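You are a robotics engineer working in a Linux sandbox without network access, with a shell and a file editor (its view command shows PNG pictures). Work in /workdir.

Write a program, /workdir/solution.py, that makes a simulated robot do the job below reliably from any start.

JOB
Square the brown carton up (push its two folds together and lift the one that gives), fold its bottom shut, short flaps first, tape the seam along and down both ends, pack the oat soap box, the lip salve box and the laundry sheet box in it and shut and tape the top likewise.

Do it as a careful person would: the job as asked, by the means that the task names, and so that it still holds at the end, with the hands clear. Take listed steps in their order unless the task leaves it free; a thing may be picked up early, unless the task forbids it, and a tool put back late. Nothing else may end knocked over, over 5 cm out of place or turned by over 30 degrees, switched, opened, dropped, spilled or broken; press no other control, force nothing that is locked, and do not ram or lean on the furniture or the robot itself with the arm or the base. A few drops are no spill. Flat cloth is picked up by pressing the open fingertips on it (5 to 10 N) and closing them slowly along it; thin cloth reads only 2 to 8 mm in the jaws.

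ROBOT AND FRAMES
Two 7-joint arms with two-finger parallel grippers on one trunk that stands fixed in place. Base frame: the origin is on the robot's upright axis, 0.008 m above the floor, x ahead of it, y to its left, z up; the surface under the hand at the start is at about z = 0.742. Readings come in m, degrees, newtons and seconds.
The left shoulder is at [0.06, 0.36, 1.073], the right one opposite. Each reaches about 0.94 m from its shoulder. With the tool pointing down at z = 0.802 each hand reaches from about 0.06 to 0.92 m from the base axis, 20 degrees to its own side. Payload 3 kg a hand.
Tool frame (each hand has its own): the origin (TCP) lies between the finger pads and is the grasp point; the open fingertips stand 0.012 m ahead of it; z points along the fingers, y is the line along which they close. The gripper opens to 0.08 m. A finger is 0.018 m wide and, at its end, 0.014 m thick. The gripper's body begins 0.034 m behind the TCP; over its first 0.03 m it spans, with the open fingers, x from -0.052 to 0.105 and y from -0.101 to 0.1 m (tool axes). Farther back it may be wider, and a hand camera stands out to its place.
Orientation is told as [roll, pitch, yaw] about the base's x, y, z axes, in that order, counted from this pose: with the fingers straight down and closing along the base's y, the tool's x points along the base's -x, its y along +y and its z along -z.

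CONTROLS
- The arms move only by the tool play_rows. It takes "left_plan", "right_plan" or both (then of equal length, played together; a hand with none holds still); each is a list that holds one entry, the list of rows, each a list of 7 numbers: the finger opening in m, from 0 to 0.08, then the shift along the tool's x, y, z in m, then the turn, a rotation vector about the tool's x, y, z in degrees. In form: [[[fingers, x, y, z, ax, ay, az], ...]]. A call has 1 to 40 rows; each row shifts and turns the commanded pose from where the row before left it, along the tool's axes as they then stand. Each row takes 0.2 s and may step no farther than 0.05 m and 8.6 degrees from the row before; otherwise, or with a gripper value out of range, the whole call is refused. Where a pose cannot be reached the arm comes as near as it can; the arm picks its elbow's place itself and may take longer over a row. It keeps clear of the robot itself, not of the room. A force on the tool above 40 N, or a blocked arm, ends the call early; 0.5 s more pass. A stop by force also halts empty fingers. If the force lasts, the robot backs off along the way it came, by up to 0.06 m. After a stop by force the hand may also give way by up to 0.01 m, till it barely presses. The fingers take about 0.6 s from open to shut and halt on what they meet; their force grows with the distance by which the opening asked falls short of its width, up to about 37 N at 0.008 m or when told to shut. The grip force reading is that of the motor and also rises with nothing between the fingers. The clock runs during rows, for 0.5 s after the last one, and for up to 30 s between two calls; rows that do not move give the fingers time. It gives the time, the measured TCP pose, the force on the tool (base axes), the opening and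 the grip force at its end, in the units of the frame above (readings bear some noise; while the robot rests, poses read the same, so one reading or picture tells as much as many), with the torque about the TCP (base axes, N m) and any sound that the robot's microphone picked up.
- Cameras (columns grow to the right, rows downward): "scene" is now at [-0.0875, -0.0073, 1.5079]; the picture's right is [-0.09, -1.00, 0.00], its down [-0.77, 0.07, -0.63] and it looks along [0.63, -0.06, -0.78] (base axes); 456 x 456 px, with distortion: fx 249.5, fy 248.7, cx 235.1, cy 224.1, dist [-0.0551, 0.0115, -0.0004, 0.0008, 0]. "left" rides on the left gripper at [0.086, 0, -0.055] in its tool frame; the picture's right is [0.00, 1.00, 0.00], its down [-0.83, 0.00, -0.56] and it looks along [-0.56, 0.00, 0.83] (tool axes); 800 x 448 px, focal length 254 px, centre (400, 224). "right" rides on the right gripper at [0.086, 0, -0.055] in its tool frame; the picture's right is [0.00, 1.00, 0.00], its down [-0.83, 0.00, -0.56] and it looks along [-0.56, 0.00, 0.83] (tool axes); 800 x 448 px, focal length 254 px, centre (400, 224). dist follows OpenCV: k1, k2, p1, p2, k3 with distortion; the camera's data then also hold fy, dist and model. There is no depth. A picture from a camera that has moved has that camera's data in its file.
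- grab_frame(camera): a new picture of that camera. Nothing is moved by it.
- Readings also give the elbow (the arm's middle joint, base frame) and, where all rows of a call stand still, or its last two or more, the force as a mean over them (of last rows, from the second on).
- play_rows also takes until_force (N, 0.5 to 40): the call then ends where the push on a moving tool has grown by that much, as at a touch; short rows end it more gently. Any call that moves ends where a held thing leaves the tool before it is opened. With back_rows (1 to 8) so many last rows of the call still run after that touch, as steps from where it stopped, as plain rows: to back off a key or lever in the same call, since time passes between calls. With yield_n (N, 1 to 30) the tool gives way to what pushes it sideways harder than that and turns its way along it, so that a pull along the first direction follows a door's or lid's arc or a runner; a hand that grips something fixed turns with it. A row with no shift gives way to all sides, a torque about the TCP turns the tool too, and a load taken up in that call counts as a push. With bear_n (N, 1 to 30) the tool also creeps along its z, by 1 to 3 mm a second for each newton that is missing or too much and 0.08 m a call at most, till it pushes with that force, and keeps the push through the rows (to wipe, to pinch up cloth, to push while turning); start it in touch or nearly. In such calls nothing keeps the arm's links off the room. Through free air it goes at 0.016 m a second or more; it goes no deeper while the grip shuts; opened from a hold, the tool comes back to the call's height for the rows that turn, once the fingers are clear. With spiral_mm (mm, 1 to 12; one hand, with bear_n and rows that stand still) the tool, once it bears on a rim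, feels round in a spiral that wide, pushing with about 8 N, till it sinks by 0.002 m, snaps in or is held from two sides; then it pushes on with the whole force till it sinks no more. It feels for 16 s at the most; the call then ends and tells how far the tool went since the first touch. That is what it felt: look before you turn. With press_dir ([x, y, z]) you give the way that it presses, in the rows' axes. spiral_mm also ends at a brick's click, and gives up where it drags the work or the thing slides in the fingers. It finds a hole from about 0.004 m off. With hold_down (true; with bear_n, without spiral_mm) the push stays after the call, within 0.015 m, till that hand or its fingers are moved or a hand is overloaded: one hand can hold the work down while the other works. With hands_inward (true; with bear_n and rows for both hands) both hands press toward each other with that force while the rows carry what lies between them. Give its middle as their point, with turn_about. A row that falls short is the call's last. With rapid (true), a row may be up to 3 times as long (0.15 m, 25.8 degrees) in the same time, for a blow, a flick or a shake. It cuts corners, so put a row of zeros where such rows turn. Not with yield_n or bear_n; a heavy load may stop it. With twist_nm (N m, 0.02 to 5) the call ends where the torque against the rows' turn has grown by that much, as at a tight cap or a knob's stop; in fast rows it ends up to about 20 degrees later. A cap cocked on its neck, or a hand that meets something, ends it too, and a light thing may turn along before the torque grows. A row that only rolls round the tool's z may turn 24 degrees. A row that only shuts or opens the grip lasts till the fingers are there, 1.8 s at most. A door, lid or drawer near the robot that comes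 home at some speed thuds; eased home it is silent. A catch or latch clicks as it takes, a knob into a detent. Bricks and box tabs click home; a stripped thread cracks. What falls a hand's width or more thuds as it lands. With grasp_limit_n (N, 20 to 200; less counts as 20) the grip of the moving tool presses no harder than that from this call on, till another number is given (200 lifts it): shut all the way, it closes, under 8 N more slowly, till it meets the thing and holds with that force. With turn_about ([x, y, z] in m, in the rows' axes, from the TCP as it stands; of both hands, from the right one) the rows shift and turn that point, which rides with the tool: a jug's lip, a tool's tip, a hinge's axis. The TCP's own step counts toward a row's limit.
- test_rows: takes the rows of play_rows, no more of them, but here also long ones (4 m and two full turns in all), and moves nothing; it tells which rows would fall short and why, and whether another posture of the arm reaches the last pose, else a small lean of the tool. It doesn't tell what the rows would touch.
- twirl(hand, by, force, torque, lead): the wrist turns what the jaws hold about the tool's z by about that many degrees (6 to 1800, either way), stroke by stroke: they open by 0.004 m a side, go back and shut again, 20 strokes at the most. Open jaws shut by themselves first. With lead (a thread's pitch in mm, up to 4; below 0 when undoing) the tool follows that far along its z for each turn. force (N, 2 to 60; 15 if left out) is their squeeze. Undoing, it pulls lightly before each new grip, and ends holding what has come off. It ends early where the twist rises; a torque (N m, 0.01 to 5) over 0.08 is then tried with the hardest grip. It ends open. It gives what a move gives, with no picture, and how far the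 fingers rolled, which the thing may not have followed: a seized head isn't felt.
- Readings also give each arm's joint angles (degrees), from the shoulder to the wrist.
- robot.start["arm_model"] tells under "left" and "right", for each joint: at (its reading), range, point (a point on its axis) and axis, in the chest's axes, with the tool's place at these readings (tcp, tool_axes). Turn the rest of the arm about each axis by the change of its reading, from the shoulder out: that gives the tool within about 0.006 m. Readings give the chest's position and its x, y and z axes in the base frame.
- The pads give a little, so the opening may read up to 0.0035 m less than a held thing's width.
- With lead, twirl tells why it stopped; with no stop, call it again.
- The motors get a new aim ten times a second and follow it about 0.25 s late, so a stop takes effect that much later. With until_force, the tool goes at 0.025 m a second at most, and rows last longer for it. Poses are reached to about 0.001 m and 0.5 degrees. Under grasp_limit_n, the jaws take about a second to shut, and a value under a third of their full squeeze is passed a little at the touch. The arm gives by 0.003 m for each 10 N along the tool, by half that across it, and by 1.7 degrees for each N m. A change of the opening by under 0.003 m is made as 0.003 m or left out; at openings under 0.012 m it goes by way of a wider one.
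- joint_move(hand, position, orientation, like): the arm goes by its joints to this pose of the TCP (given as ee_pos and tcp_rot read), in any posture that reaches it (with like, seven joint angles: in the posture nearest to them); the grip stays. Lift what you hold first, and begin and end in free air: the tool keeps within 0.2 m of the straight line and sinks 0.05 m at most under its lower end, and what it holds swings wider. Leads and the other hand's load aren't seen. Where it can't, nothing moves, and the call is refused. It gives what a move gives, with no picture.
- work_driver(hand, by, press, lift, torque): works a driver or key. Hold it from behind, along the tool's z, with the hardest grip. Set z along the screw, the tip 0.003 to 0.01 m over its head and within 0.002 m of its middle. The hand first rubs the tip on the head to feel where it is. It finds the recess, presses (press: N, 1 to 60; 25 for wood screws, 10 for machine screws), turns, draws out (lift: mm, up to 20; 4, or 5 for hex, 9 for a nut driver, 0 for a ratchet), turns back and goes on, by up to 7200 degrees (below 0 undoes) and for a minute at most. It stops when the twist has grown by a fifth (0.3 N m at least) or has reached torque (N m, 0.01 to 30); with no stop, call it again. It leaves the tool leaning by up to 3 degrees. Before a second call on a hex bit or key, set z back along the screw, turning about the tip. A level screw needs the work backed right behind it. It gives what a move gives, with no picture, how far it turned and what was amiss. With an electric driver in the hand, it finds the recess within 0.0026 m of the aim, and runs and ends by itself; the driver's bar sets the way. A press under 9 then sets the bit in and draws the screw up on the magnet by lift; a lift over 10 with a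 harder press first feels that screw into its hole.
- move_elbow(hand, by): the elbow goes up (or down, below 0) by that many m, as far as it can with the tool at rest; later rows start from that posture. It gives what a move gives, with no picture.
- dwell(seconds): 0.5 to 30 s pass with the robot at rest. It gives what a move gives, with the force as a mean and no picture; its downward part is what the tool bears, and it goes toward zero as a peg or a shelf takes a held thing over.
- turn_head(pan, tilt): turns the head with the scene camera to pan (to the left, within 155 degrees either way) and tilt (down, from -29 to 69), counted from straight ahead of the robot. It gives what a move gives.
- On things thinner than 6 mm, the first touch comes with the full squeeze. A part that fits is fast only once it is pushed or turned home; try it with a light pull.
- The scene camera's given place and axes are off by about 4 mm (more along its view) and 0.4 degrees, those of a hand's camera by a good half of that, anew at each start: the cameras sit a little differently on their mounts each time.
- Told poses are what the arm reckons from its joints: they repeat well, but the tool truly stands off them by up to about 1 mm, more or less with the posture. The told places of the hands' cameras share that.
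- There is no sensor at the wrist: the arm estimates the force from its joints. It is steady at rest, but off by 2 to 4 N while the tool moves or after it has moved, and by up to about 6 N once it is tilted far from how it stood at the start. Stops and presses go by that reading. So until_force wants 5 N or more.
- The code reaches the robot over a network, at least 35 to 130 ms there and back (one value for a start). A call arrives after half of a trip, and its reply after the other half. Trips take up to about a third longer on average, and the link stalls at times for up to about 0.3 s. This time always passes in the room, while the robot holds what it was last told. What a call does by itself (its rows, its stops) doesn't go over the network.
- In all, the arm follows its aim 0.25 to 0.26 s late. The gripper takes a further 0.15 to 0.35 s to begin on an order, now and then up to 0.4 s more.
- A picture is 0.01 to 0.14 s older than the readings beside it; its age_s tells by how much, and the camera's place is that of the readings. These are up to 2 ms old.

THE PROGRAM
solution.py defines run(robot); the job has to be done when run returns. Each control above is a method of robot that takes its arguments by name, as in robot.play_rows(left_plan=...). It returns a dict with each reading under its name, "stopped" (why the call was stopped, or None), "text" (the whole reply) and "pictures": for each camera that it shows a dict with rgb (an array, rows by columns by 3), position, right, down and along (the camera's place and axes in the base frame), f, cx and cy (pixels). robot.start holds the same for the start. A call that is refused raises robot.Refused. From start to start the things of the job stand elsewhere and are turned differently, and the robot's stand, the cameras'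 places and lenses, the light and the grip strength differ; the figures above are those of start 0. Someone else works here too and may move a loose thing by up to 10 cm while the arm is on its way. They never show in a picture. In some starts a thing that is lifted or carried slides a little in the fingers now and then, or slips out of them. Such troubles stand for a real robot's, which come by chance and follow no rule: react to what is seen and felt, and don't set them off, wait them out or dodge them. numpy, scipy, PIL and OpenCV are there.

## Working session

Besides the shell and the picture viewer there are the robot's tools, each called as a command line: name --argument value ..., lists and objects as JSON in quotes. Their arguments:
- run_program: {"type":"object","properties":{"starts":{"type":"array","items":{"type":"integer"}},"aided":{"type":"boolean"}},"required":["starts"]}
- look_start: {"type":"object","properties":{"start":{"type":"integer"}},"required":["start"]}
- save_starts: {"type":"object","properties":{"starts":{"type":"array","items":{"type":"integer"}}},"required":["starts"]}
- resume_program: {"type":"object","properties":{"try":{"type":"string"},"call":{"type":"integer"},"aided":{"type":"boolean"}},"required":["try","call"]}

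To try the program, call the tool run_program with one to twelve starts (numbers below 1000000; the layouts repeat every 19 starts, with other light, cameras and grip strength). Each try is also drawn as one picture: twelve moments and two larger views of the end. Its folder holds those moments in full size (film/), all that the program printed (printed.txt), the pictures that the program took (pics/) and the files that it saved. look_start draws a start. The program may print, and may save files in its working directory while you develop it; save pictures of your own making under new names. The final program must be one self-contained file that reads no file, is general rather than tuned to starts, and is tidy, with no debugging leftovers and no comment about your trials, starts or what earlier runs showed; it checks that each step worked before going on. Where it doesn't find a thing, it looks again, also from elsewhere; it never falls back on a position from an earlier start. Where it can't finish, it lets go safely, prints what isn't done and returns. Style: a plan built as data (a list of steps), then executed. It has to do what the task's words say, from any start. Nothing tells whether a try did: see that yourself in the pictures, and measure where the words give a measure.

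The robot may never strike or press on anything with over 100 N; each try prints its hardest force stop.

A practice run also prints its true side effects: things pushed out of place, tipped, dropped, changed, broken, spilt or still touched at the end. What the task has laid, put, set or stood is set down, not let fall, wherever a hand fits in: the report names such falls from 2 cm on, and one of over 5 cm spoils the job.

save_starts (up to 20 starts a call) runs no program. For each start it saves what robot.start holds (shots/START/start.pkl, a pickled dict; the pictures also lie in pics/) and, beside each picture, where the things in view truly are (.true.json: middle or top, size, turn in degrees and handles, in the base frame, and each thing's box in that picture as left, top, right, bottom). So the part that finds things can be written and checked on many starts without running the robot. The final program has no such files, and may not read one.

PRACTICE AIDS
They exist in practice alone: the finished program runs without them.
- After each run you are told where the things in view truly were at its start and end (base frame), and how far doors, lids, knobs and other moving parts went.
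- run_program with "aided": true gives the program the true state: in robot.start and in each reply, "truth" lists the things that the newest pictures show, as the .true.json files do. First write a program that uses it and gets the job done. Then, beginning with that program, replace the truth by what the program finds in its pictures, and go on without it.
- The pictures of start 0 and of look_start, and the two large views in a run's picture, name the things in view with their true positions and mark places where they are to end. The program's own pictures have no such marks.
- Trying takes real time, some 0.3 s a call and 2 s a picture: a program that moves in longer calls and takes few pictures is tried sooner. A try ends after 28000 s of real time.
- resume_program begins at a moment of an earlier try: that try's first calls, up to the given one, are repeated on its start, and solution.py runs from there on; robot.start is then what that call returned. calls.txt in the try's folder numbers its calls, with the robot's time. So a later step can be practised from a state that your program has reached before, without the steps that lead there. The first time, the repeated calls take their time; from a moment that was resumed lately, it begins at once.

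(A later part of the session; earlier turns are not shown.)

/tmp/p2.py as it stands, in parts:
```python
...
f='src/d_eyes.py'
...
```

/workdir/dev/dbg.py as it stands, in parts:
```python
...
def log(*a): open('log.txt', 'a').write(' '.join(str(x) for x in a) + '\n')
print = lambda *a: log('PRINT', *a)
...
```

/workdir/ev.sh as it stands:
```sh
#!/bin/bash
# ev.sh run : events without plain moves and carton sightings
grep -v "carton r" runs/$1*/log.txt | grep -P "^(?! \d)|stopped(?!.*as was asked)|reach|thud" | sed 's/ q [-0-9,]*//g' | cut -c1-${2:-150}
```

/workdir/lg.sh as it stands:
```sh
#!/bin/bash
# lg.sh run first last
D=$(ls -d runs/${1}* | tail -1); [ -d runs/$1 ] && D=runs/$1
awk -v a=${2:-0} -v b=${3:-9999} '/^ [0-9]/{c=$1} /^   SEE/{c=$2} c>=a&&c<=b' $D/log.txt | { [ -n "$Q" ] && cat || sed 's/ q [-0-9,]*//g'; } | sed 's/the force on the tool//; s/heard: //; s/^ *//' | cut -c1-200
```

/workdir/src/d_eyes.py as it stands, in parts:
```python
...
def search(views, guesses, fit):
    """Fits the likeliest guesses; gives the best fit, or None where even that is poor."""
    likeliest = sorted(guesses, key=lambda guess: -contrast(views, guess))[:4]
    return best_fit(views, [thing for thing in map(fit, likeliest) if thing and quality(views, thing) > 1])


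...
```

run_program --starts '[57,59,60,61,62,63,64,65]' --aided true

```text
start 57: the program ran to its end; ended at 993 s after 494 calls; force stops 1, the hardest at 44 N; side effects: none; picture: runs/071_start57/film.png
truly, at the start (base frame, m): brown carton middle [0.635, -0.165, 0.744], turned -86.0 degrees; oat soap box middle [0.562, 0.257, 0.762], turned -156.0 degrees; brown carton inside top [0.59, -0.168, 0.821], turned -86.0 degrees; lip salve box middle [0.592, 0.178, 0.757], turned -165.0 degrees; laundry sheet box middle [0.619, 0.103, 0.761], turned -158.0 degrees; toiletries tray middle [0.59, 0.182, 0.747], turned -160.0 degrees; brown carton back bottom flap middle [0.558, -0.321, 0.753], turned to 0.0 degrees (shut 90.0, open 0.0); brown carton front bottom flap middle [0.546, -0.171, 0.744], turned to 0.0 degrees (shut 90.0, open 0.0); brown carton left bottom flap middle [0.548, -0.136, 0.751], turned to 0.0 degrees (shut 90.0, open 0.0); orange t-shirt middle [0.924, 0.31, 0.778], its own corners (two of the hem, then the upper outer ends) [[0.937, 0.232, 0.748], [0.922, 0.303, 0.748], [1.017, 0.369, 0.747], [0.854, 0.248, 0.747]], the middle of its top edge [0.939, 0.396, 0.751], 21% lying open; brown carton back wall middle [0.646, -0.314, 0.753], turned to 178.0 degrees (shut 90.0, open 0.0); washing tub middle [0.934, 0.308, 0.777], turned -84.0 degrees; brown carton left wall middle [0.632, -0.13, 0.751], turned to 2.0 degrees (shut 90.0, open 0.0); brown carton back top flap middle [0.735, -0.307, 0.753], turned to 0.0 degrees (shut 90.0, open 0.0); brown carton left top flap middle [0.717, -0.123, 0.751], turned to 0.0 degrees (shut 90.0, open 0.0); brown carton front top flap middle [0.724, -0.158, 0.744], turned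 to 0.0 degrees (shut 90.0, open 0.0)
truly, at the end (base frame, m): brown carton middle [0.661, -0.269, 0.795], turned -170.0 degrees; toiletries tray middle [0.59, 0.182, 0.747], turned -160.0 degrees; brown carton right top flap middle [0.572, -0.205, 0.841], turned to 90.0 degrees (shut 90.0, open 0.0); brown carton front top flap middle [0.655, -0.231, 0.845], turned to 90.3 degrees (shut 90.0, open 0.0); brown carton right wall middle [0.535, -0.213, 0.795], turned to 87.5 degrees (shut 90.0, open 0.0)
truly, parts that move: brown carton back bottom flap turns from 90 (shut) to 0 (open) degrees: 0 at the start, -1.5 to 90.3 on the way, 90 at the end; brown carton front bottom flap turns from 90 (shut) to 0 (open) degrees: 0 at the start, -1.4 to 90.3 on the way, 90 at the end; brown carton left bottom flap turns from 90 (shut) to 0 (open) degrees: 0 at the start, 0 to 144.7 on the way, 89.7 at the end; brown carton back wall turns from 90 (shut) to 0 (open) degrees: 178 at the start, 46.5 to 178 on the way, 92.5 at the end; brown carton left wall turns from 90 (shut) to 0 (open) degrees: 2 at the start, 2 to 133.5 on the way, 87.5 at the end; brown carton back top flap turns from 90 (shut) to 0 (open) degrees: 0 at the start, -102.7 to 90.3 on the way, 90.3 at the end; brown carton left top flap turns from 90 (shut) to 0 (open) degrees: 0 at the start, 0 to 145.8 on the way, 90 at the end; brown carton front top flap turns from 90 (shut) to 0 (open) degrees: 0 at the start, -101.1 to 90.3 on the way, 90.3 at the end

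start 59: the program ran to its end; ended at 969 s after 456 calls; force stops 0; side effects: none; picture: runs/071_start59/film.png
truly, at the start (base frame, m): brown carton middle [0.562, -0.277, 0.759], turned -85.0 degrees; oat soap box middle [0.535, 0.166, 0.777], turned -148.0 degrees; brown carton inside top [0.517, -0.281, 0.836], turned -85.0 degrees; lip salve box middle [0.575, 0.092, 0.772], turned -157.0 degrees; laundry sheet box middle [0.613, 0.022, 0.776], turned -150.0 degrees; brown carton front bottom flap middle [0.473, -0.285, 0.759], turned to 0.0 degrees (shut 90.0, open 0.0); brown carton back bottom flap middle [0.486, -0.434, 0.768], turned to 0.0 degrees (shut 90.0, open 0.0); brown carton left bottom flap middle [0.474, -0.249, 0.766], turned to 0.0 degrees (shut 90.0, open 0.0); toiletries tray middle [0.573, 0.096, 0.762], turned -152.0 degrees; brown carton back wall middle [0.575, -0.426, 0.768], turned to 178.0 degrees (shut 90.0, open 0.0); brown carton left wall middle [0.559, -0.242, 0.766], turned to 2.0 degrees (shut 90.0, open 0.0); orange t-shirt middle [0.909, 0.151, 0.793], its own corners (two of the hem, then the upper outer ends) [[0.907, 0.072, 0.763], [0.905, 0.145, 0.763], [1.012, 0.191, 0.762], [0.828, 0.103, 0.762]], the middle of its top edge [0.94, 0.233, 0.766], 21% lying open; brown carton left top flap middle [0.643, -0.234, 0.766], turned to 0.0 degrees (shut 90.0, open 0.0); brown carton front top flap middle [0.65, -0.269, 0.759], turned to 0.0 degrees (shut 90.0, open 0.0); brown carton back top flap middle [0.663, -0.418, 0.768], turned to 0.0 degrees (shut 90.0, open 0.0); washing tub middle [0.918, 0.147, 0.792], turned -95.0 degrees
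truly, at the end (base frame, m): brown carton middle [0.532, -0.444, 0.81], turned 160.0 degrees; oat soap box middle [0.554, -0.372, 0.777], turned 70.0 degrees; lip salve box middle [0.554, -0.372, 0.804], turned -110.0 degrees; laundry sheet box middle [0.554, -0.373, 0.83], turned -110.0 degrees; brown carton front top flap middle [0.533, -0.441, 0.898], turned to 6.1 degrees (shut 90.0, open 0.0); brown carton right top flap middle [0.45, -0.333, 0.895], turned to 0.0 degrees (shut 90.0, open 0.0); brown carton back top flap middle [0.577, -0.302, 0.898], turned to 6.1 degrees (shut 90.0, open 0.0); brown carton left top flap middle [0.66, -0.409, 0.895], turned to 0.1 degrees (shut 90.0, open 0.0); brown carton right wall middle [0.45, -0.333, 0.81], turned to 87.7 degrees (shut 90.0, open 0.0); brown carton front bottom flap middle [0.545, -0.409, 0.759], turned to 90.1 degrees (shut 90.0, open 0.0); brown carton left wall middle [0.66, -0.41, 0.81], turned to 87.7 degrees (shut 90.0, open 0.0); brown carton right bottom flap middle [0.487, -0.345, 0.763], turned to 89.8 degrees (shut 90.0, open 0.0); brown carton back wall middle [0.579, -0.298, 0.81], turned to 92.3 degrees (shut 90.0, open 0.0); red tape gun middle [0.594, -0.64, 0.786], turned 9.0 degrees; brown carton left bottom flap middle [0.624, -0.398, 0.763], turned to 89.8 degrees (shut 90.0, open 0.0); brown carton back bottom flap middle [0.566, -0.334, 0.759], turned to 90.1 degrees (shut 90.0, open 0.0)
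truly, parts that move: brown carton front bottom flap turns from 90 (shut) to 0 (open) degrees: 0 at the start, -1.1 to 90.3 on the way, 90.1 at the end; brown carton back bottom flap turns from 90 (shut) to 0 (open) degrees: 0 at the start, -1.5 to 90.3 on the way, 90.1 at the end; brown carton left bottom flap turns from 90 (shut) to 0 (open) degrees: 0 at the start, 0 to 145.3 on the way, 89.8 at the end; brown carton back wall turns from 90 (shut) to 0 (open) degrees: 178 at the start, 46.2 to 178 on the way, 92.3 at the end; brown carton left wall turns from 90 (shut) to 0 (open) degrees: 2 at the start, 2 to 133.8 on the way, 87.7 at the end; brown carton left top flap turns from 90 (shut) to 0 (open) degrees: 0 at the start, 0 to 0.1 on the way, 0.1 at the end; brown carton front top flap turns from 90 (shut) to 0 (open) degrees: 0 at the start, -102.1 to 24.8 on the way, 6.1 at the end; brown carton back top flap turns from 90 (shut) to 0 (open) degrees: 0 at the start, -103.1 to 25.8 on the way, 6.1 at the end

start 60: the program ran to its end; ended at 980 s after 491 calls; force stops 0; side effects: none; picture: runs/071_start60/film.png
truly, at the start (base frame, m): brown carton middle [0.717, -0.083, 0.745], turned -78.0 degrees; oat soap box middle [0.715, 0.175, 0.763], turned 25.0 degrees; brown carton inside top [0.674, -0.093, 0.822], turned -78.0 degrees; lip salve box middle [0.685, 0.254, 0.758], turned 16.0 degrees; laundry sheet box middle [0.657, 0.329, 0.762], turned 23.0 degrees; brown carton back bottom flap middle [0.661, -0.248, 0.754], turned to 0.0 degrees (shut 90.0, open 0.0); brown carton back wall middle [0.748, -0.23, 0.754], turned to 178.0 degrees (shut 90.0, open 0.0); brown carton front bottom flap middle [0.63, -0.102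, 0.745], turned to 0.0 degrees (shut 90.0, open 0.0); brown carton left bottom flap middle [0.627, -0.067, 0.751], turned to 0.0 degrees (shut 90.0, open 0.0); brown carton back top flap middle [0.835, -0.212, 0.754], turned to 0.0 degrees (shut 90.0, open 0.0); brown carton left wall middle [0.71, -0.049, 0.751], turned to 2.0 degrees (shut 90.0, open 0.0); toiletries tray middle [0.687, 0.25, 0.748], turned 21.0 degrees; red tape gun middle [0.751, -0.524, 0.772], turned -3.0 degrees; brown carton front top flap middle [0.804, -0.065, 0.745], turned to 0.0 degrees (shut 90.0, open 0.0); brown carton left top flap middle [0.793, -0.031, 0.751], turned to 0.0 degrees (shut 90.0, open 0.0)
truly, at the end (base frame, m): brown carton middle [0.659, -0.121, 0.796], turned 160.0 degrees; brown carton right top flap middle [0.614, -0.022, 0.842], turned to 90.0 degrees (shut 90.0, open 0.0); toiletries tray middle [0.687, 0.25, 0.748], turned 21.0 degrees; brown carton right wall middle [0.578, -0.01, 0.796], turned to 88.2 degrees (shut 90.0, open 0.0)
truly, parts that move: brown carton back bottom flap turns from 90 (shut) to 0 (open) degrees: 0 at the start, -1.5 to 90.3 on the way, 90 at the end; brown carton back wall turns from 90 (shut) to 0 (open) degrees: 178 at the start, 46.3 to 178 on the way, 91.8 at the end; brown carton front bottom flap turns from 90 (shut) to 0 (open) degrees: 0 at the start, -1.3 to 90.3 on the way, 90 at the end; brown carton left bottom flap turns from 90 (shut) to 0 (open) degrees: 0 at the start, 0 to 143.7 on the way, 89.7 at the end; brown carton back top flap turns from 90 (shut) to 0 (open) degrees: 0 at the start, -102.7 to 90.3 on the way, 90.3 at the end; brown carton left wall turns from 90 (shut) to 0 (open) degrees: 2 at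 the start, 2 to 133.7 on the way, 88.2 at the end; brown carton front top flap turns from 90 (shut) to 0 (open) degrees: 0 at the start, -101.4 to 90.3 on the way, 90.2 at the end; brown carton left top flap turns from 90 (shut) to 0 (open) degrees: 0 at the start, 0 to 149 on the way, 90.3 at the end

start 61: the program ran to its end; ended at 986 s after 499 calls; force stops 0; side effects: none; picture: runs/071_start61/film.png
truly, at the start (base frame, m): brown carton middle [0.629, -0.164, 0.761], turned -96.0 degrees; oat soap box middle [0.516, 0.232, 0.779], turned -86.0 degrees; brown carton inside top [0.585, -0.159, 0.838], turned -96.0 degrees; lip salve box middle [0.6, 0.232, 0.774], turned -95.0 degrees; laundry sheet box middle [0.68, 0.232, 0.778], turned -88.0 degrees; brown carton back wall middle [0.613, -0.313, 0.77], turned to 178.0 degrees (shut 90.0, open 0.0); brown carton left wall middle [0.633, -0.129, 0.767], turned to 2.0 degrees (shut 90.0, open 0.0); brown carton front bottom flap middle [0.541, -0.154, 0.761], turned to 0.0 degrees (shut 90.0, open 0.0); brown carton back bottom flap middle [0.525, -0.303, 0.77], turned to 0.0 degrees (shut 90.0, open 0.0); brown carton front top flap middle [0.718, -0.173, 0.761], turned to 0.0 degrees (shut 90.0, open 0.0); brown carton left bottom flap middle [0.549, -0.119, 0.767], turned to 0.0 degrees (shut 90.0, open 0.0); brown carton back top flap middle [0.701, -0.322, 0.77], turned to 0.0 degrees (shut 90.0, open 0.0); toiletries tray middle [0.596, 0.232, 0.764], turned -90.0 degrees; brown carton left top flap middle [0.718, -0.138, 0.767], turned to 0.0 degrees (shut 90.0, open 0.0); carton leaflet middle [0.929, -0.11, 0.892], turned -87.0 degrees; orange t-shirt middle [0.916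, 0.287, 0.795], its own corners (two of the hem, then the upper outer ends) [[0.921, 0.208, 0.765], [0.912, 0.28, 0.765], [1.014, 0.337, 0.764], [0.839, 0.232, 0.764]], the middle of its top edge [0.939, 0.371, 0.768], 21% lying open
truly, at the end (base frame, m): brown carton middle [0.632, -0.051, 0.812], turned 170.0 degrees; brown carton right top flap middle [0.57, 0.039, 0.858], turned to 90.0 degrees (shut 90.0, open 0.0); brown carton back top flap middle [0.646, 0.063, 0.862], turned to 90.3 degrees (shut 90.0, open 0.0); toiletries tray middle [0.596, 0.232, 0.764], turned -90.0 degrees; brown carton right wall middle [0.532, 0.044, 0.812], turned to 87.4 degrees (shut 90.0, open 0.0); brown carton back wall middle [0.652, 0.101, 0.812], turned to 92.6 degrees (shut 90.0, open 0.0); brown carton front top flap middle [0.639, -0.014, 0.862], turned to 90.3 degrees (shut 90.0, open 0.0); red tape gun middle [0.7, -0.599, 0.788], turned -6.0 degrees
truly, parts that move: brown carton back wall turns from 90 (shut) to 0 (open) degrees: 178 at the start, 46.7 to 178 on the way, 92.6 at the end; brown carton left wall turns from 90 (shut) to 0 (open) degrees: 2 at the start, 2 to 133.3 on the way, 87.4 at the end; brown carton front bottom flap turns from 90 (shut) to 0 (open) degrees: 0 at the start, -1.5 to 90.3 on the way, 90 at the end; brown carton back bottom flap turns from 90 (shut) to 0 (open) degrees: 0 at the start, -1.5 to 90.3 on the way, 90 at the end; brown carton front top flap turns from 90 (shut) to 0 (open) degrees: 0 at the start, -102 to 90.3 on the way, 90.3 at the end; brown carton left bottom flap turns from 90 (shut) to 0 (open) degrees: 0 at the start, 0 to 144.6 on the way, 89.7 at the end; brown carton back top flap turns from 90 (shut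) to 0 (open) degrees: 0 at the start, -102.5 to 90.3 on the way, 90.3 at the end; brown carton left top flap turns from 90 (shut) to 0 (open) degrees: 0 at the start, 0 to 144.5 on the way, 90 at the end

start 62: the program ran to its end; ended at 941 s after 477 calls; force stops 0; side effects: none; picture: runs/071_start62/film.png
truly, at the start (base frame, m): brown carton middle [0.559, -0.047, 0.759], turned -98.0 degrees; oat soap box middle [0.609, 0.208, 0.778], turned 47.0 degrees; brown carton inside top [0.515, -0.041, 0.836], turned -98.0 degrees; lip salve box middle [0.551, 0.269, 0.773], turned 38.0 degrees; laundry sheet box middle [0.496, 0.328, 0.777], turned 45.0 degrees; brown carton back wall middle [0.537, -0.195, 0.769], turned to 178.0 degrees (shut 90.0, open 0.0); brown carton back bottom flap middle [0.45, -0.183, 0.769], turned to 0.0 degrees (shut 90.0, open 0.0); brown carton back top flap middle [0.625, -0.208, 0.769], turned to 0.0 degrees (shut 90.0, open 0.0); brown carton front bottom flap middle [0.471, -0.034, 0.759], turned to 0.0 degrees (shut 90.0, open 0.0); brown carton left wall middle [0.564, -0.012, 0.766], turned to 2.0 degrees (shut 90.0, open 0.0); toiletries tray middle [0.554, 0.266, 0.763], turned 43.0 degrees; brown carton left bottom flap middle [0.48, 0.0, 0.766], turned to 0.0 degrees (shut 90.0, open 0.0); brown carton front top flap middle [0.647, -0.06, 0.759], turned to 0.0 degrees (shut 90.0, open 0.0); brown carton left top flap middle [0.648, -0.024, 0.766], turned to 0.0 degrees (shut 90.0, open 0.0); red tape gun middle [0.587, -0.444, 0.787], turned -13.0 degrees
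truly, at the end (base frame, m): brown carton middle [0.606, -0.159, 0.81], turned -160.0 degrees; toiletries tray middle [0.554, 0.266, 0.763], turned 43.0 degrees; red tape gun middle [0.59, -0.444, 0.787], turned -13.0 degrees; brown carton back top flap middle [0.562, -0.053, 0.861], turned to 90.3 degrees (shut 90.0, open 0.0); brown carton back wall middle [0.549, -0.017, 0.81], turned to 91.7 degrees (shut 90.0, open 0.0)
truly, parts that move: brown carton back wall turns from 90 (shut) to 0 (open) degrees: 178 at the start, 46.2 to 178 on the way, 91.7 at the end; brown carton back bottom flap turns from 90 (shut) to 0 (open) degrees: 0 at the start, -1.2 to 90.3 on the way, 90 at the end; brown carton back top flap turns from 90 (shut) to 0 (open) degrees: 0 at the start, -102.3 to 90.3 on the way, 90.3 at the end; brown carton front bottom flap turns from 90 (shut) to 0 (open) degrees: 0 at the start, -0.7 to 90.3 on the way, 90 at the end; brown carton left wall turns from 90 (shut) to 0 (open) degrees: 2 at the start, 2 to 133.8 on the way, 88.3 at the end; brown carton left bottom flap turns from 90 (shut) to 0 (open) degrees: 0 at the start, 0 to 143.3 on the way, 89.7 at the end; brown carton front top flap turns from 90 (shut) to 0 (open) degrees: 0 at the start, -102.4 to 90.3 on the way, 90.2 at the end; brown carton left top flap turns from 90 (shut) to 0 (open) degrees: 0 at the start, 0 to 145.7 on the way, 90 at the end

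start 63: the program ran to its end; ended at 966 s after 489 calls; force stops 0; side effects: none; picture: runs/071_start63/film.png
truly, at the start (base frame, m): brown carton middle [0.554, -0.192, 0.747], turned -59.0 degrees; oat soap box middle [0.485, 0.356, 0.765], turned -131.0 degrees; brown carton inside top [0.516, -0.215, 0.823], turned -59.0 degrees; lip salve box middle [0.544, 0.297, 0.76], turned -140.0 degrees; laundry sheet box middle [0.601, 0.24, 0.764], turned -133.0 degrees; toiletries tray middle [0.542, 0.3, 0.75], turned -135.0 degrees; brown carton left wall middle [0.536, -0.162, 0.753], turned to 2.0 degrees (shut 90.0, open 0.0); brown carton left bottom flap middle [0.463, -0.206, 0.753], turned to 0.0 degrees (shut 90.0, open 0.0); brown carton front bottom flap middle [0.478, -0.238, 0.747], turned to 0.0 degrees (shut 90.0, open 0.0); brown carton left top flap middle [0.609, -0.119, 0.753], turned to 0.0 degrees (shut 90.0, open 0.0); brown carton front top flap middle [0.63, -0.147, 0.747], turned to 0.0 degrees (shut 90.0, open 0.0); brown carton back wall middle [0.631, -0.321, 0.756], turned to 178.0 degrees (shut 90.0, open 0.0); brown carton back bottom flap middle [0.555, -0.367, 0.756], turned to 0.0 degrees (shut 90.0, open 0.0); brown carton back top flap middle [0.707, -0.275, 0.756], turned to 0.0 degrees (shut 90.0, open 0.0)
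truly, at the end (base frame, m): brown carton middle [0.636, -0.185, 0.797], turned -160.0 degrees; toiletries tray middle [0.542, 0.3, 0.75], turned -135.0 degrees
truly, parts that move: brown carton left wall turns from 90 (shut) to 0 (open) degrees: 2 at the start, 2 to 133.8 on the way, 88.7 at the end; brown carton left bottom flap turns from 90 (shut) to 0 (open) degrees: 0 at the start, 0 to 142.7 on the way, 89.7 at the end; brown carton front bottom flap turns from 90 (shut) to 0 (open) degrees: 0 at the start, 0 to 90.3 on the way, 90 at the end; brown carton left top flap turns from 90 (shut) to 0 (open) degrees: 0 at the start, 0 to 147.5 on the way, 90 at the end; brown carton front top flap turns from 90 (shut) to 0 (open) degrees: 0 at the start, -101.9 to 90.3 on the way, 90.3 at the end; brown carton back wall turns from 90 (shut) to 0 (open) degrees: 178 at the start, 46.2 to 178 on the way, 91.3 at the end; brown carton back bottom flap turns from 90 (shut) to 0 (open) degrees: 0 at the start, -1.7 to 90.3 on the way, 90 at the end; brown carton back top flap turns from 90 (shut) to 0 (open) degrees: 0 at the start, -102.3 to 90.3 on the way, 90.3 at the end

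start 64: the program ran to its end; ended at 1887 s after 950 calls; force stops 1, the hardest at 42 N; side effects: care carton on the floor; lip salve box on the floor; laundry sheet box on the floor; picture: runs/071_start64/film.png
truly, at the start (base frame, m): brown carton middle [0.648, -0.218, 0.752], turned -73.0 degrees; oat soap box middle [0.645, 0.068, 0.771], turned -11.0 degrees; brown carton inside top [0.605, -0.232, 0.829], turned -73.0 degrees; lip salve box middle [0.667, 0.149, 0.766], turned -20.0 degrees; laundry sheet box middle [0.687, 0.227, 0.77], turned -13.0 degrees; brown carton left bottom flap middle [0.556, -0.21, 0.759], turned to 0.0 degrees (shut 90.0, open 0.0); brown carton front bottom flap middle [0.563, -0.245, 0.752], turned to 0.0 degrees (shut 90.0, open 0.0); brown carton back bottom flap middle [0.607, -0.388, 0.761], turned to 0.0 degrees (shut 90.0, open 0.0); brown carton left wall middle [0.637, -0.185, 0.759], turned to 2.0 degrees (shut 90.0, open 0.0); brown carton back wall middle [0.692, -0.362, 0.761], turned to 178.0 degrees (shut 90.0, open 0.0); toiletries tray middle [0.666, 0.146, 0.756], turned -15.0 degrees; brown carton left top flap middle [0.718, -0.16, 0.759], turned to 0.0 degrees (shut 90.0, open 0.0); brown carton front top flap middle [0.733, -0.192, 0.752], turned to 0.0 degrees (shut 90.0, open 0.0); brown carton back top flap middle [0.777, -0.335, 0.761], turned to 0.0 degrees (shut 90.0, open 0.0)
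truly, at the end (base frame, m): brown carton middle [0.15, -0.423, 0.114], turned -30.0 degrees; brown carton inside top [0.107, -0.346, 0.113], turned -30.0 degrees; toiletries tray middle [0.666, 0.146, 0.756], turned -15.0 degrees
truly, parts that move: brown carton left bottom flap turns from 90 (shut) to 0 (open) degrees: 0 at the start, 0 to 144.2 on the way, 89.7 at the end; brown carton front bottom flap turns from 90 (shut) to 0 (open) degrees: 0 at the start, -0.1 to 90.4 on the way, 90 at the end; brown carton back bottom flap turns from 90 (shut) to 0 (open) degrees: 0 at the start, -0.4 to 90.3 on the way, 90 at the end; brown carton left wall turns from 90 (shut) to 0 (open) degrees: 2 at the start, 2 to 134.1 on the way, 87.7 at the end; brown carton back wall turns from 90 (shut) to 0 (open) degrees: 178 at the start, 45.9 to 178 on the way, 92.3 at the end; brown carton left top flap turns from 90 (shut) to 0 (open) degrees: 0 at the start, 0 to 145.4 on the way, 90 at the end; brown carton front top flap turns from 90 (shut) to 0 (open) degrees: 0 at the start, -103.5 to 90.3 on the way, 90.3 at the end; brown carton back top flap turns from 90 (shut) to 0 (open) degrees: 0 at the start, -103.5 to 90.3 on the way, 90.3 at the end

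start 65: the program ran to its end; ended at 834 s after 424 calls; force stops 0; side effects: none; picture: runs/071_start65/film.png
truly, at the start (base frame, m): brown carton middle [0.724, -0.098, 0.751], turned -79.0 degrees; oat soap box middle [0.787, 0.174, 0.769], turned 74.0 degrees; brown carton inside top [0.68, -0.106, 0.828], turned -79.0 degrees; lip salve box middle [0.708, 0.202, 0.764], turned 65.0 degrees; laundry sheet box middle [0.633, 0.23, 0.768], turned 72.0 degrees; toiletries tray middle [0.712, 0.201, 0.754], turned 70.0 degrees; brown carton back bottom flap middle [0.666, -0.262, 0.76], turned to 0.0 degrees (shut 90.0, open 0.0); brown carton front bottom flap middle [0.637, -0.115, 0.751], turned to 0.0 degrees (shut 90.0, open 0.0); brown carton left bottom flap middle [0.634, -0.08, 0.758], turned to 0.0 degrees (shut 90.0, open 0.0); brown carton back wall middle [0.753, -0.245, 0.76], turned to 178.0 degrees (shut 90.0, open 0.0); brown carton left wall middle [0.717, -0.063, 0.758], turned to 2.0 degrees (shut 90.0, open 0.0); brown carton back top flap middle [0.84, -0.228, 0.76], turned to 0.0 degrees (shut 90.0, open 0.0); brown carton front top flap middle [0.811, -0.081, 0.751], turned to 0.0 degrees (shut 90.0, open 0.0); brown carton left top flap middle [0.801, -0.047, 0.758], turned to 0.0 degrees (shut 90.0, open 0.0)
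truly, at the end (base frame, m): brown carton middle [0.666, -0.209, 0.802], turned -170.0 degrees; red tape gun middle [0.673, -0.558, 0.778], turned -9.0 degrees
truly, parts that move: brown carton back bottom flap turns from 90 (shut) to 0 (open) degrees: 0 at the start, -1.5 to 90.3 on the way, 90 at the end; brown carton front bottom flap turns from 90 (shut) to 0 (open) degrees: 0 at the start, -1.1 to 90.3 on the way, 90 at the end; brown carton left bottom flap turns from 90 (shut) to 0 (open) degrees: 0 at the start, 0 to 143.2 on the way, 89.7 at the end; brown carton back wall turns from 90 (shut) to 0 (open) degrees: 178 at the start, 46.5 to 178 on the way, 91.8 at the end; brown carton left wall turns from 90 (shut) to 0 (open) degrees: 2 at the start, 2 to 133.5 on the way, 88.2 at the end; brown carton back top flap turns from 90 (shut) to 0 (open) degrees: 0 at the start, -101.4 to 90.3 on the way, 90.3 at the end; brown carton front top flap turns from 90 (shut) to 0 (open) degrees: 0 at the start, -102.2 to 90.3 on the way, 90.3 at the end; brown carton left top flap turns from 90 (shut) to 0 (open) degrees: 0 at the start, 0 to 145.4 on the way, 90 at the end
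```

```bash
cd /workdir && python3 sm.py 071
```

```text
== 071_start57 s8 chose m15#10 16s | s9#214 carton0 NONE | NOTE taped 0.08 | s13#357 F4 stopped in row 26 (right hand):  44 N (the readings are from after the stop | TROUBLE 13 #357 fold_short_flaps stopped in row 26 (right hand): the force on the tool passed its limit at 44 N (the readings are  | END t993
== 071_start59 s4#51 carton0 NONE | s8 chose m9#10 11s | s8 chose m9#0 7s | NOTE taped 0.00 | s13 chose m8#6 7s | s13 chose m6#2 7s | NOTE refused 335 joint_move left it found no way there; nothing moved | s13#336 F1 left short: row 12 (row 12: the arm is stretched; short by 0.013 m and 4.0  | TROUBLE 13 #336 fold_short_flaps bend_long_flaps approach_carton travel travel swing carry the left hand could not reach its pose | s13 chose m9#0 8s | NOTE refused 350 joint_move left it found no way there; nothing moved | s13#351 F1 left short: row 19 (row 19: the arm is stretched; short by 0.016 m and 3.0  | TROUBLE 13 #351 fold_short_flaps bend_long_flaps approach_carton travel travel swing carry the left hand could not reach its pose | s13 chose m9#0 10s | END t968
== 071_start60 s5#68 carton0 NONE | s8#134 carton 4,0,1/2.1 c-1 f0,0,-0,-0 | s9#219 carton 1,-0,1/-0.0 c-0 f-4,-3,-45,-45 | NOTE taped 0.00 | s10 chose m9#4 8s | s11 chose m10#0 0s | s12 chose m10#0 0s | s15#412 carton 4,1,1/2.1 c-2 f0,-0,-0,-0 | END t980
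== 071_start61 NOTE taped 0.00 | s11 chose m10#0 1s | s15#385 F8 stopped in row 5 (right hand): the held thing left the tool; the commanded  | TROUBLE 15 #385 tape lay_tape carry stopped in row 5 (right hand): the held thing left the tool; the commanded pose is now the mea | s15#403 gun NONE | END t986
== 071_start62 s8 chose m14#11 25s | NOTE taped 0.00 | NOTE refused 329 joint_move right it found no way there; nothing moved | END t941
== 071_start63 s8 chose m15#10 17s | NOTE taped 0.08 | END t966
== 071_start64 NOTE pressed 1,0,0 | NOTE pressed 1,1,0 | TROUBLE 8 #215 tape the tape does not hold all along | s9#318 carton0 NONE | NOTE taped 0.00 | NOTE refused 491 joint_move right it found no way there; nothing moved | s13#510 F3 stopped in row 25 (right hand):  42 N (the readings are from after the stop | TROUBLE 13 #510 fold_short_flaps stopped in row 25 (right hand): the force on the tool passed its limit at 42 N (the readings are  | NOTE pressed 0,0,1,0,1,0,1,1,1 | NOTE pressed 1,1,0 | TROUBLE 15 #677 tape the tape does not hold all along | s15 chose m-8#0 1s | NOTE pressed 1,1,0 | s15#738 F1 heard: snap, thud, thud, thud | END t1887
== 071_start65 NOTE taped 0.00 | s11 chose m10#0 0s | END t834
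```

```bash
cd /workdir && grep "STEP\|CHOSE" runs/071_start59/log.txt | cut -c1-70 | sed -n 7,30p | tr '\n' ';'; echo; grep "SEE.*carton r0.25" runs/071_start59/log.txt | awk '$2>200 && $2<350 {print $2,$6,$7,$10}' | uniq | tr '\n' ';'; echo; grep "table 0" runs/071_start59/log.txt; Q=1 ./lg.sh 071_start59 333 336 | cut -c1-170
```

```text
STEP 5 stand the carton bottom up call 72 t149;   CHOSE (570,-187,757) 70.0 inv c90.0 f0,0,0,0 m13#1 1s;STEP 6 fold the bottom's short flaps call 87 t177;   CHOSE [] m18#0 0s;STEP 7 fold the bottom's long flaps call 100 t212;   CHOSE [] m23#0 0s;STEP 8 tape the bottom's seam along and down both ends call 114 t241;   CHOSE [0.0, 100.0, -0.08] m9#10 11s;   CHOSE [] m9#0 7s;STEP 9 turn the carton over call 206 t419;   CHOSE [-0.04, 80.0, 0.0] m19#3 1s;STEP 10 pack the oat soap box call 234 t473;   CHOSE [] m15#0 1s;STEP 11 pack the lip salve box call 268 t543;   CHOSE [] m13#0 1s;STEP 12 pack the laundry sheet box call 288 t581;   CHOSE [] m15#0 1s;STEP 13 fold the top's short flaps call 308 t620;   CHOSE [0.08, 70.0, -0.16] m8#6 7s;   CHOSE [0.08, 70.0, -0.16] m6#2 7s;STEP 13 fold the top's short flaps call 349 t714;   CHOSE [] m9#0 8s;STEP 13 fold the top's short flaps call 364 t753;   CHOSE [] m9#0 10s;
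206 (590,-262,757) 99.9 f90,90,90,90;218 (597,-302,757) 79.8 f90,90,90,90;234 (596,-302,757) 79.3 f0,0,1,0;248 (595,-300,757) 78.7 f0,0,-59,-60;268 (595,-300,757) 78.7 f0,0,-59,-60;288 (595,-300,757) 78.7 f0,0,-59,-60;308 (595,-300,757) 78.7 f0,0,-59,-60;322 (595,-300,757) 78.7 f0,0,6,6;335 (556,-371,757) 69.8 f0,0,6,6;347 (556,-371,757) 69.8 f0,0,6,6;
   table 0.7574 edge (340,-336,757) -4.0 true 0.7570
333 t685 | l 490,-255,1148 F -1,-0,-0 w79.6 q 53,30,3,67,-0,71,-5
SEE 335 carton r0.25 true (556,-371,757) 69.8 upr c92.3 f0,0,6,6 err -1,0,0/-0.7 c1 f0,-0,1,1 q0.56,0.85
NOTE refused 335 joint_move left it found no way there; nothing moved
336 t690 | l 546,-305,1046 F -1,0,-0 w69.7 q 47,61,13,31,2,79,-51 left hand out of reach, approached as far as the arm can: row 12 (row 12: the arm is stretched; short by
TROUBLE 13 #336 fold_short_flaps bend_long_flaps approach_carton travel travel swing carry the left hand could not reach its pose
PRINT Could not fold the top's short flaps: the left hand could not reach its pose
```

```bash
cd /workdir && ./ev.sh 071_start64 100 | grep -v "SEE\|PRINT Could" | sed -n 14,62p | cut -c1-90 | tr '\n' ';'; echo;  ./lg.sh 071_start64 126 160 | sed 's/| l [-0-9,]* F [-0-9,]* w[0-9.]* *//' | cut -c1-110
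```

```text
STEP 7 fold the bottom's long flaps call 91 t206;   CHOSE [] m24#0 0s;STEP 8 tape the bottom's seam along and down both ends call 105 t235;   CHOSE [0.0, 110.0, 0.0] m11#9 9s;   pressed 1,1,1;NOTE pressed 1,0,0;   pressed 1,1,1,1,1,1,1,1,1;NOTE pressed 1,1,0;TROUBLE 8 #215 tape the tape does not hold all along;STEP 8 tape the bottom's seam along and down both ends call 228 t439;   CHOSE [] m12#0 0s;   pressed 1,1,1;   pressed 1,1,1;   pressed 1,1,1,1,1,1,1,1,1;   pressed 1,1,1;   taped 1.00;STEP 9 turn the carton over call 313 t590;   CHOSE [] m13#0 0s;   taped 1.00;NOTE taped 0.00;STEP 10 pack the oat soap box call 338 t645;   CHOSE [-0.08, 110.0, -0.04] m15#13 1s;STEP 11 pack the lip salve box call 384 t735;   CHOSE [] m12#0 0s;STEP 12 pack the laundry sheet box call 404 t778;   CHOSE [0.12, 50.0, 0.0] m13#12 13s;   CHOSE [0.12, 100.0, 0.0] m13#13 11s;STEP 13 fold the top's short flaps call 464 t908;   CHOSE [0.0, 80.0, 0.0] m15#6 0s;   CHOSE [0.0, 80.0, 0.0] m15#6 0s;NOTE refused 491 joint_move right it found no way there; nothing moved; 510 t994 | l 490,-93,834 F 3,-0,2 w80.1 | r 727,-135,866 F -1,0,2 w80.1 stopped in row 25;TROUBLE 13 #510 fold_short_flaps stopped in row 25 (right hand): the force on the tool pas;STEP 13 fold the top's short flaps call 525 t1021;   CHOSE [] m16#0 0s;STEP 14 fold the top's long flaps call 538 t1058;   CHOSE [] m29#0 0s;STEP 15 tape the top's seam along and down both ends call 552 t1090;   CHOSE [0.0, 100.0, -0.12] m16#9 2s;   pressed 1,1,1;   pressed 1,1,1;NOTE pressed 0,0,1,0,1,0,1,1,1;NOTE pressed 1,1,0;TROUBLE 15 #677 tape the tape does not hold all along;STEP 15 tape the top's seam along and down both ends call 690 t1312;   CHOSE [] m-8#0 1s;   pressed 1,1,1;NOTE pressed 1,1,0; 738 t1384 | l 450,-258,912 F -0,-1,-0 w69.9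 heard: snap, thud, thud, thud;
126 t275 | r 676,-612,1082 F 1,0,-1 w79.8
127 t277 | r 677,-611,896 F 0,-0,-1 w79.8
SEE 128 gun r0.16 true (677,-610,751) 3.0 roll 0 err -0,0,-0/0.1 q0.81,0.97
129 t282 | r 676,-610,780 F 1,1,-1 w60.0
130 t283 | r 677,-610,780 F 1,1,-1 w21.9
131 t285 | r 677,-609,880 F 1,-0,-6 w21.9
132 t288 | r 744,-236,1114 F -0,3,-6 w21.9
133 t295 | r 743,-77,1066 F 1,3,-6 w21.9
134 t296 | r 731,-81,1067 F 2,3,-5 w21.9
135 t297 | r 730,-82,1067 F 4,4,-6 w21.9
136 t298 | r 729,-82,1067 F 4,4,-6 w22.2
137 t299 | r 728,-83,1067 F 4,4,-6 w22.2 rip
138 t300 
139 t301 | r 728,-84,1084 F 3,4,-6 w22.2
140 t302 | r 726,-84,1084 F 4,4,-6 w22.2 rip
141 t303 
142 t305 | r 726,-84,1103 F 3,4,-6 w22.2
143 t306 | r 725,-85,1104 F 4,4,-6 w22.2 rip
144 t307 
pressed 1,1,1
145 t309 | r 724,-84,1123 F 1,3,-3 w21.9
146 t310 | r 712,-88,1124 F 5,4,4 w22.5 rip
147 t312 
148 t313 | r 694,-95,1125 F 4,4,5 w23.7
149 t314 
150 t316 | r 676,-101,1125 F 2,3,7 w24.0
151 t317 | r 676,-101,1125 F 2,3,7 w24.0
NOTE pressed 1,0,0
152 t319 | r 676,-101,1125 F 2,3,8 w24.0
153 t320 | r 676,-101,1125 F 1,3,8 w24.0
154 t325 | r 676,-101,1125 F 1,4,8 w24.0
155 t328 | r 676,-101,1125 F 0,3,8 w24.0
156 t330 | r 676,-102,1125 F 1,3,8 w24.0 rip
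157 t331 | r 658,-108,1125 F 4,4,9 w23.7 rip
158 t332 | r 658,-108,1125 F 4,4,9 w23.7
159 t335 | r 629,-119,1124 F 1,3,4 w23.7 rip
160 t336 
```

```bash
cd /workdir && f(){ ./lg.sh 071_start64 $1 $2 | grep "| r\|SEE\|pressed" | sed 's/ t[0-9]* / /; s/| l [-0-9,]* F \([-0-9,]*\) w[0-9.]* */L\1 /; s/| r //; s/ F / /' | awk '{k=$0; sub(/^[0-9]* /,"",k); print}' | cut -c1-100 | tr '\n' ';'; echo; }; f 175 203; echo; f 577 678; echo; f 690 738
```

```text
176 L-1,0,14 348,-221,1021 1,2,-4 w22.2;177 L-0,0,13 355,-218,1021 -4,0,-5 w22.5 rip;179 L-0,0,14 356,-218,1002 -2,1,-3 w22.8 rip;181 L-1,1,14 356,-218,984 -3,2,-4 w22.8;182 L-0,0,13 356,-217,984 -4,2,-4 w22.8;183 L0,0,13 358,-217,984 -5,2,-4 w23.1;184 L0,0,13 360,-216,985 -4,2,-5 w23.4;185 L0,0,13 361,-216,985 -5,2,-5 w23.7;186 L-0,0,14 363,-216,984 -4,2,-6 w24.0;187 L0,1,13 364,-215,985 -4,1,-6 w24.0;188 L0,0,13 365,-215,985 -4,1,-6 w24.3;189 L0,0,13 367,-214,984 -4,1,-5 w24.6;190 L0,1,13 368,-213,984 -4,1,-5 w24.9;191 L0,0,13 370,-213,985 -4,1,-5 w25.2;192 L1,-0,13 371,-212,985 -4,1,-5 w25.5;NOTE pressed 1,1,0;194 L-0,1,13 396,-203,1029 -0,2,-7 w25.5;195 L-0,0,13 405,-200,1036 -0,2,-6 w25.5;196 L0,0,13 415,-197,1043 -1,2,-5 w25.2;197 L-2,1,14 425,-192,1049 -0,3,-4 w24.9;198 L-1,1,14 436,-189,1053 -2,2,-6 w24.3;199 L-0,0,13 447,-185,1059 -5,1,-3 w24.3;200 L-0,1,14 410,-198,1058 1,2,-6 w23.1;201 L-1,1,13 432,-255,1058 1,4,-5 w23.1;202 L-1,1,13 432,-255,1161 1,2,-5 w23.1 snap;

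577 L1,-1,9 689,-608,780 2,-0,2 w21.9;578 L-0,0,10 688,-608,879 1,1,-6 w21.9;579 L-0,-0,10 730,-364,1038 0,2,-5 w21.9;580 L1,-1,9 758,-208,991 1,2,-5 w21.9;581 L-0,0,10 746,-210,992 4,2,-5 w21.9;582 L0,-0,10 744,-210,992 5,3,-5 w22.2;583 L0,-0,10 743,-210,992 6,2,-5 w22.2;584 L0,-0,10 741,-211,992 6,3,-5 w22.2 rip;586 L-0,0,10 741,-210,1010 3,3,-6 w22.2;587 L-0,-0,10 740,-211,1010 4,3,-5 w22.2 rip;589 L-0,-0,10 740,-211,1028 5,4,-6 w22.5 rip;pressed 1,1,1;591 L0,-0,10 739,-211,1049 3,2,-3 w21.9;592 L0,-1,10 725,-213,1048 5,5,1 w23.1 rip;594 L0,-1,10 706,-216,1047 6,3,-1 w24.9;595 L0,-1,9 706,-216,1046 6,3,-0 w24.9;596 L-0,-0,10 707,-216,1044 6,4,-1 w25.2;597 L-0,-0,10 706,-217,1042 6,3,-1 w25.2;598 L0,-1,10 706,-217,1042 5,4,2 w25.2;599 L0,-1,9 706,-216,1040 6,4,0 w25.5;600 L-0,-0,10 706,-216,1038 5,4,-0 w25.5;601 L0,-1,9 707,-217,1036 6,4,-1 w25.8 rip;603 L0,-1,9 688,-220,1036 6,4,-2 w27.9 rip;pressed 1,1,1;610 L-2,2,7 668,-224,1045 2,2,-5 w21.9;611 L-2,2,7 668,-223,1043 1,2,-4 w21.9;612 L-2,2,7 668,-223,1042 1,2,-3 w21.9;613 L-2,2,8 668,-223,1040 1,2,-3 w21.9;614 L-2,2,8 668,-223,1039 1,3,-2 w21.9;615 L-2,2,7 668,-223,1037 1,3,-2 w21.9;616 L-2,2,8 667,-224,1036 2,3,-2 w21.9;617 L-2,2,8 668,-224,1035 0,3,-2 w21.9;618 L-2,2,7 668,-224,1033 1,3,-2 w21.9;619 L-2,2,7 667,-224,1031 0,3,-3 w21.9;621 L-2,1,7 638,-229,1032 2,3,-5 w21.9;623 L-2,-0,7 607,-235,1030 6,2,-5 w23.1 rip;625 L-3,-2,7 575,-240,1028 7,3,-5 w24.6;626 L-3,-1,7 575,-240,1028 7,4,-5 w24.6;627 L-3,-1,7 543,-246,1026 7,3,-1 w26.4 rip;628 L-3,-1,7 543,-246,1026 7,3,-1 w26.4;629 L-3,-2,7 510,-251,1022 3,2,4 w27.3;631 L-3,-1,7 478,-257,1015 2,3,-1 w27.3 rip;633 L-3,-1,8 448,-262,1008 2,2,1 w26.7 rip, rip;635 L-3,-2,7 417,-268,1001 2,3,0 w26.1 rip;NOTE pressed 0,0,1,0,1,0,1,1,1;638 L-3,-1,11 343,-280,946 2,2,3 w24.6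 rip;639 L-3,-1,10 352,-279,946 -1,2,1 w24.6 rip;641 L-3,-1,10 353,-279,927 1,2,3 w26.7;642 L-3,-1,10 353,-278,927 -1,2,3 w26.7;643 L-3,-1,10 355,-278,928 -1,2,2 w26.7;644 L-2,-2,10 357,-278,927 -2,2,3 w26.7;645 L-3,-1,10 358,-278,928 -2,2,2 w26.7;646 L-3,-1,10 359,-278,928 -2,2,2 w26.7 rip;648 L-3,-1,10 360,-277,910 0,3,4 w29.1;649 L-2,-1,10 362,-277,910 -0,3,4 w28.8;650 L-2,-1,10 363,-277,910 -1,2,3 w28.8;651 L-2,-1,10 365,-276,910 -1,2,3 w29.1;652 L-2,-1,10 366,-276,910 -2,2,3 w29.1;653 L-3,-1,10 367,-276,910 -2,2,3 w29.1;654 L-2,-1,10 368,-276,910 -2,2,3 w29.1;NOTE pressed 1,1,0;656 L-2,-2,10 393,-272,955 0,2,4 w31.5 rip;657 L-2,-2,10 403,-270,963 -2,2,5 w32.1;658 L-2,-2,10 414,-268,970 -2,0,6 w33.0 rip;659 L-2,-2,10 425,-266,976 -1,1,8 w34.2;660 L-2,-2,9 437,-264,980 -2,2,8 w35.4 rip;661 L-2,-1,10 448,-262,985 -2,2,9 w36.6;662 L-2,-1,10 410,-268,985 3,3,7 w36.6 rip;663 L-2,-1,10 420,-327,985 0,5,9 w36.9;664 L-3,-1,10 419,-328,1086 0,1,-6 w21.9 snap;669 689,-608,830 0,-0,-2 w21.9;670 690,-608,784 1,-1,4 w21.9;671 690,-608,784 1,-0,-1 w60.0;672 L-0,1,-1 688,-608,1020 1,-0,-1 w60.0;673 648,-364,1141 1,0,-1 w60.0;675 L-0,-1,-2 648,-364,1141 1,0,-1 w80.1;SEE 677 carton r0.25 true (522,-249,751) 96.0 upr c92.3 f90,90,90,90 err -0,1,-0/-0.5 c-1 f0,0,-0,-0;SEE 677 carton r0.25 true (522,-249,751) 96.0 upr c92.3 f90,90,90,90 err 0,1,-0/-0.5 c-1 f-2,-3,-4,-;

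690 440,-500,1111 2,3,-1 w80.1;SEE 694 carton r0 true (522,-249,751) 96.0 upr c92.3 f90,90,90,90 err -1,1,-0/-0.4 c-1 f-2,-3,-6,-4 ;SEE 697 carton r0.05 true (522,-250,751) 96.0 upr c92.3 f90,90,90,90 err 2,1,-0/0.2 c-1 f0,0,-0,-0 q;698 L-2,3,11 689,-609,1021 -0,1,0 w80.1;699 L-3,3,11 688,-609,895 -0,1,0 w80.1;SEE 700 gun r0.16 true (711,-607,751) 3.0 roll 0 err -0,-0,-0/0.1 q0.83,0.96;701 L-3,2,10 688,-609,1022 1,-0,-2 w80.1;702 L-3,2,10 711,-607,1021 -1,0,-1 w80.1;703 L-3,3,11 710,-607,896 0,0,-1 w80.1;SEE 704 gun r0.16 true (711,-607,751) 3.0 roll 0 err 1,0,-0/0.3 q0.83,0.97;705 L-3,2,10 712,-606,780 0,-1,-1 w60.0;706 L-3,3,10 711,-606,780 1,-1,-1 w21.9;707 L-3,3,11 712,-606,879 0,0,-5 w21.9;708 L-3,2,10 621,-388,1038 0,1,-5 w21.9;709 L-3,2,10 659,-235,991 1,3,-5 w21.9;710 L-3,2,10 647,-236,992 3,3,-4 w21.9;711 L-4,2,10 645,-236,992 4,3,-4 w21.9;712 L-4,2,10 644,-236,992 4,3,-4 w22.2;713 L-4,2,10 642,-236,993 4,3,-4 w22.2;714 L-4,2,10 641,-236,992 4,3,-4 w22.2 rip;716 L-5,2,10 641,-236,1009 3,3,-6 w22.2;717 L-6,2,10 639,-236,1010 4,3,-6 w22.2 snap, rip;719 L-6,2,10 639,-236,1029 3,2,-6 w22.2;720 L-6,2,10 638,-236,1029 4,2,-6 w22.2 rip;pressed 1,1,1;722 L-3,1,10 640,-237,1049 3,4,-4 w21.9;723 L-1,0,12 626,-238,1048 5,3,-0 w23.1 rip;725 L-2,0,10 608,-240,1047 6,3,-0 w24.9;726 L-1,-0,12 607,-240,1046 6,3,0 w24.9;727 L1,-1,11 607,-240,1044 6,2,2 w25.2;728 L3,-2,12 607,-240,1043 6,3,3 w25.2;729 L-2,1,11 607,-239,1041 6,3,0 w25.5;730 L-8,3,11 607,-240,1038 6,2,-3 w25.5 rip;731 L-7,3,10 607,-240,1038 6,3,-3 w25.5;732 L-9,2,8 589,-242,1038 8,4,-3 w27.6;733 L-8,2,9 589,-242,1037 8,3,-2 w27.6;734 L-8,2,9 588,-242,1035 7,3,-2 w27.6;735 L-8,2,9 588,-242,1034 6,3,-2 w27.6;736 L-8,2,9 589,-242,1032 6,3,-2 w27.6;737 L-8,2,9 589,-242,1032 6,3,-2 w27.6;NOTE pressed 1,1,0;
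```

```bash
cd /workdir && cat > dev/sf.py <<'E'
import sys,glob,re
for a in sys.argv[1:]:
  for d in sorted(glob.glob('/workdir/runs/%s*'%a)):
    try: s=open(d+'/log.txt').read()
    except: continue
    if 'STEP 13' not in s: continue
    s=s[s.index('STEP 13'):]; s=s.split('STEP 14')[0]; out=[]
    for l in s.split('\n'):
        m=re.search(r'SEE \d+ carton r0.25 true .* f(\S+) err',l)
        if m and (not out or out[-1]!=m[1]): out.append(m[1])
        if 'passed its limit' in l and l[0]==' ': out.append('STOP')
    print(d[14:],*out[:6])
E
python3 dev/sf.py 046 049 057 063 071; grep -h "taped 0\.[1-9]" runs/04[69]*/log.txt runs/05*/log.txt runs/06*/log.txt runs/07*/log.txt | sort | uniq -c; grep -n "bend_long_flaps(" src_057/f_steps.py; grep -B1 -A1 "self.bend_long_flaps(-" src_057/f_steps.py | head -4
```

```text
046_start44 0,0,-60,-59
046_start45 0,-2,-58,-59
046_start46 -0,0,-59,-59
046_start48 0,0,-59,-58
046_start49 -0,0,-59,-59
049_start54 -0,0,6,6 STOP 2,-1,6,6 STOP 1,1,6,6 STOP
049_start55 88,88,-60,-59
049_start66 -0,0,6,6 STOP 1,1,6,6 STOP 1,1,6,6 STOP
057_start50 0,0,6,6 0,0,-6,-6 88,87,-6,-6
057_start51 0,0,6,6 0,0,-6,-6 86,90,-3,-6
057_start52 0,0,6,6 0,0,-6,-6 86,88,-2,-6
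057_start54 0,0,6,6 0,0,-6,-6 87,88,-3,-6
063_start52 0,0,6,6 0,0,-6,-6 86,88,-2,-6
063_start53 89,86,-60,-60
063_start54 0,0,6,6 0,0,-6,-6 87,87,3,-6
063_start56 88,88,-60,-59
063_start58 -0,0,6,6 -0,0,-6,-6 87,89,-4,-6
071_start57 0,0,6,6 0,0,-6,-6 STOP 72,54,-3,-6 90,88,4,-6
071_start59 0,0,6,6
071_start60 0,0,6,6 0,0,-6,-6 86,90,-3,-6
071_start61 0,0,6,6 0,0,-6,-6 88,88,5,-6
071_start62 -0,0,6,6 -0,0,-6,-6 86,88,-3,-6
071_start63 0,0,6,6 0,0,-6,-6 85,90,-3,-6
071_start64 0,0,6,6 0,0,-6,-6 STOP 67,47,1,-6 89,88,3,-6
071_start65 86,88,-59,-59
302:            self.bend_long_flaps(-48, -12)
317:    def bend_long_flaps(self, bend, rest):
329:        if min(self.bend_long_flaps(98, 48)) < 30:
333:        if min(self.bend_long_flaps(26, -8)) < -20:
337:        if max(self.bend_long_flaps(-105, SPREAD[2])) > -45:
        if max(self.carton.flaps[2:]) > 3:
            self.bend_long_flaps(-48, -12)
        for _ in range(3):
--
```

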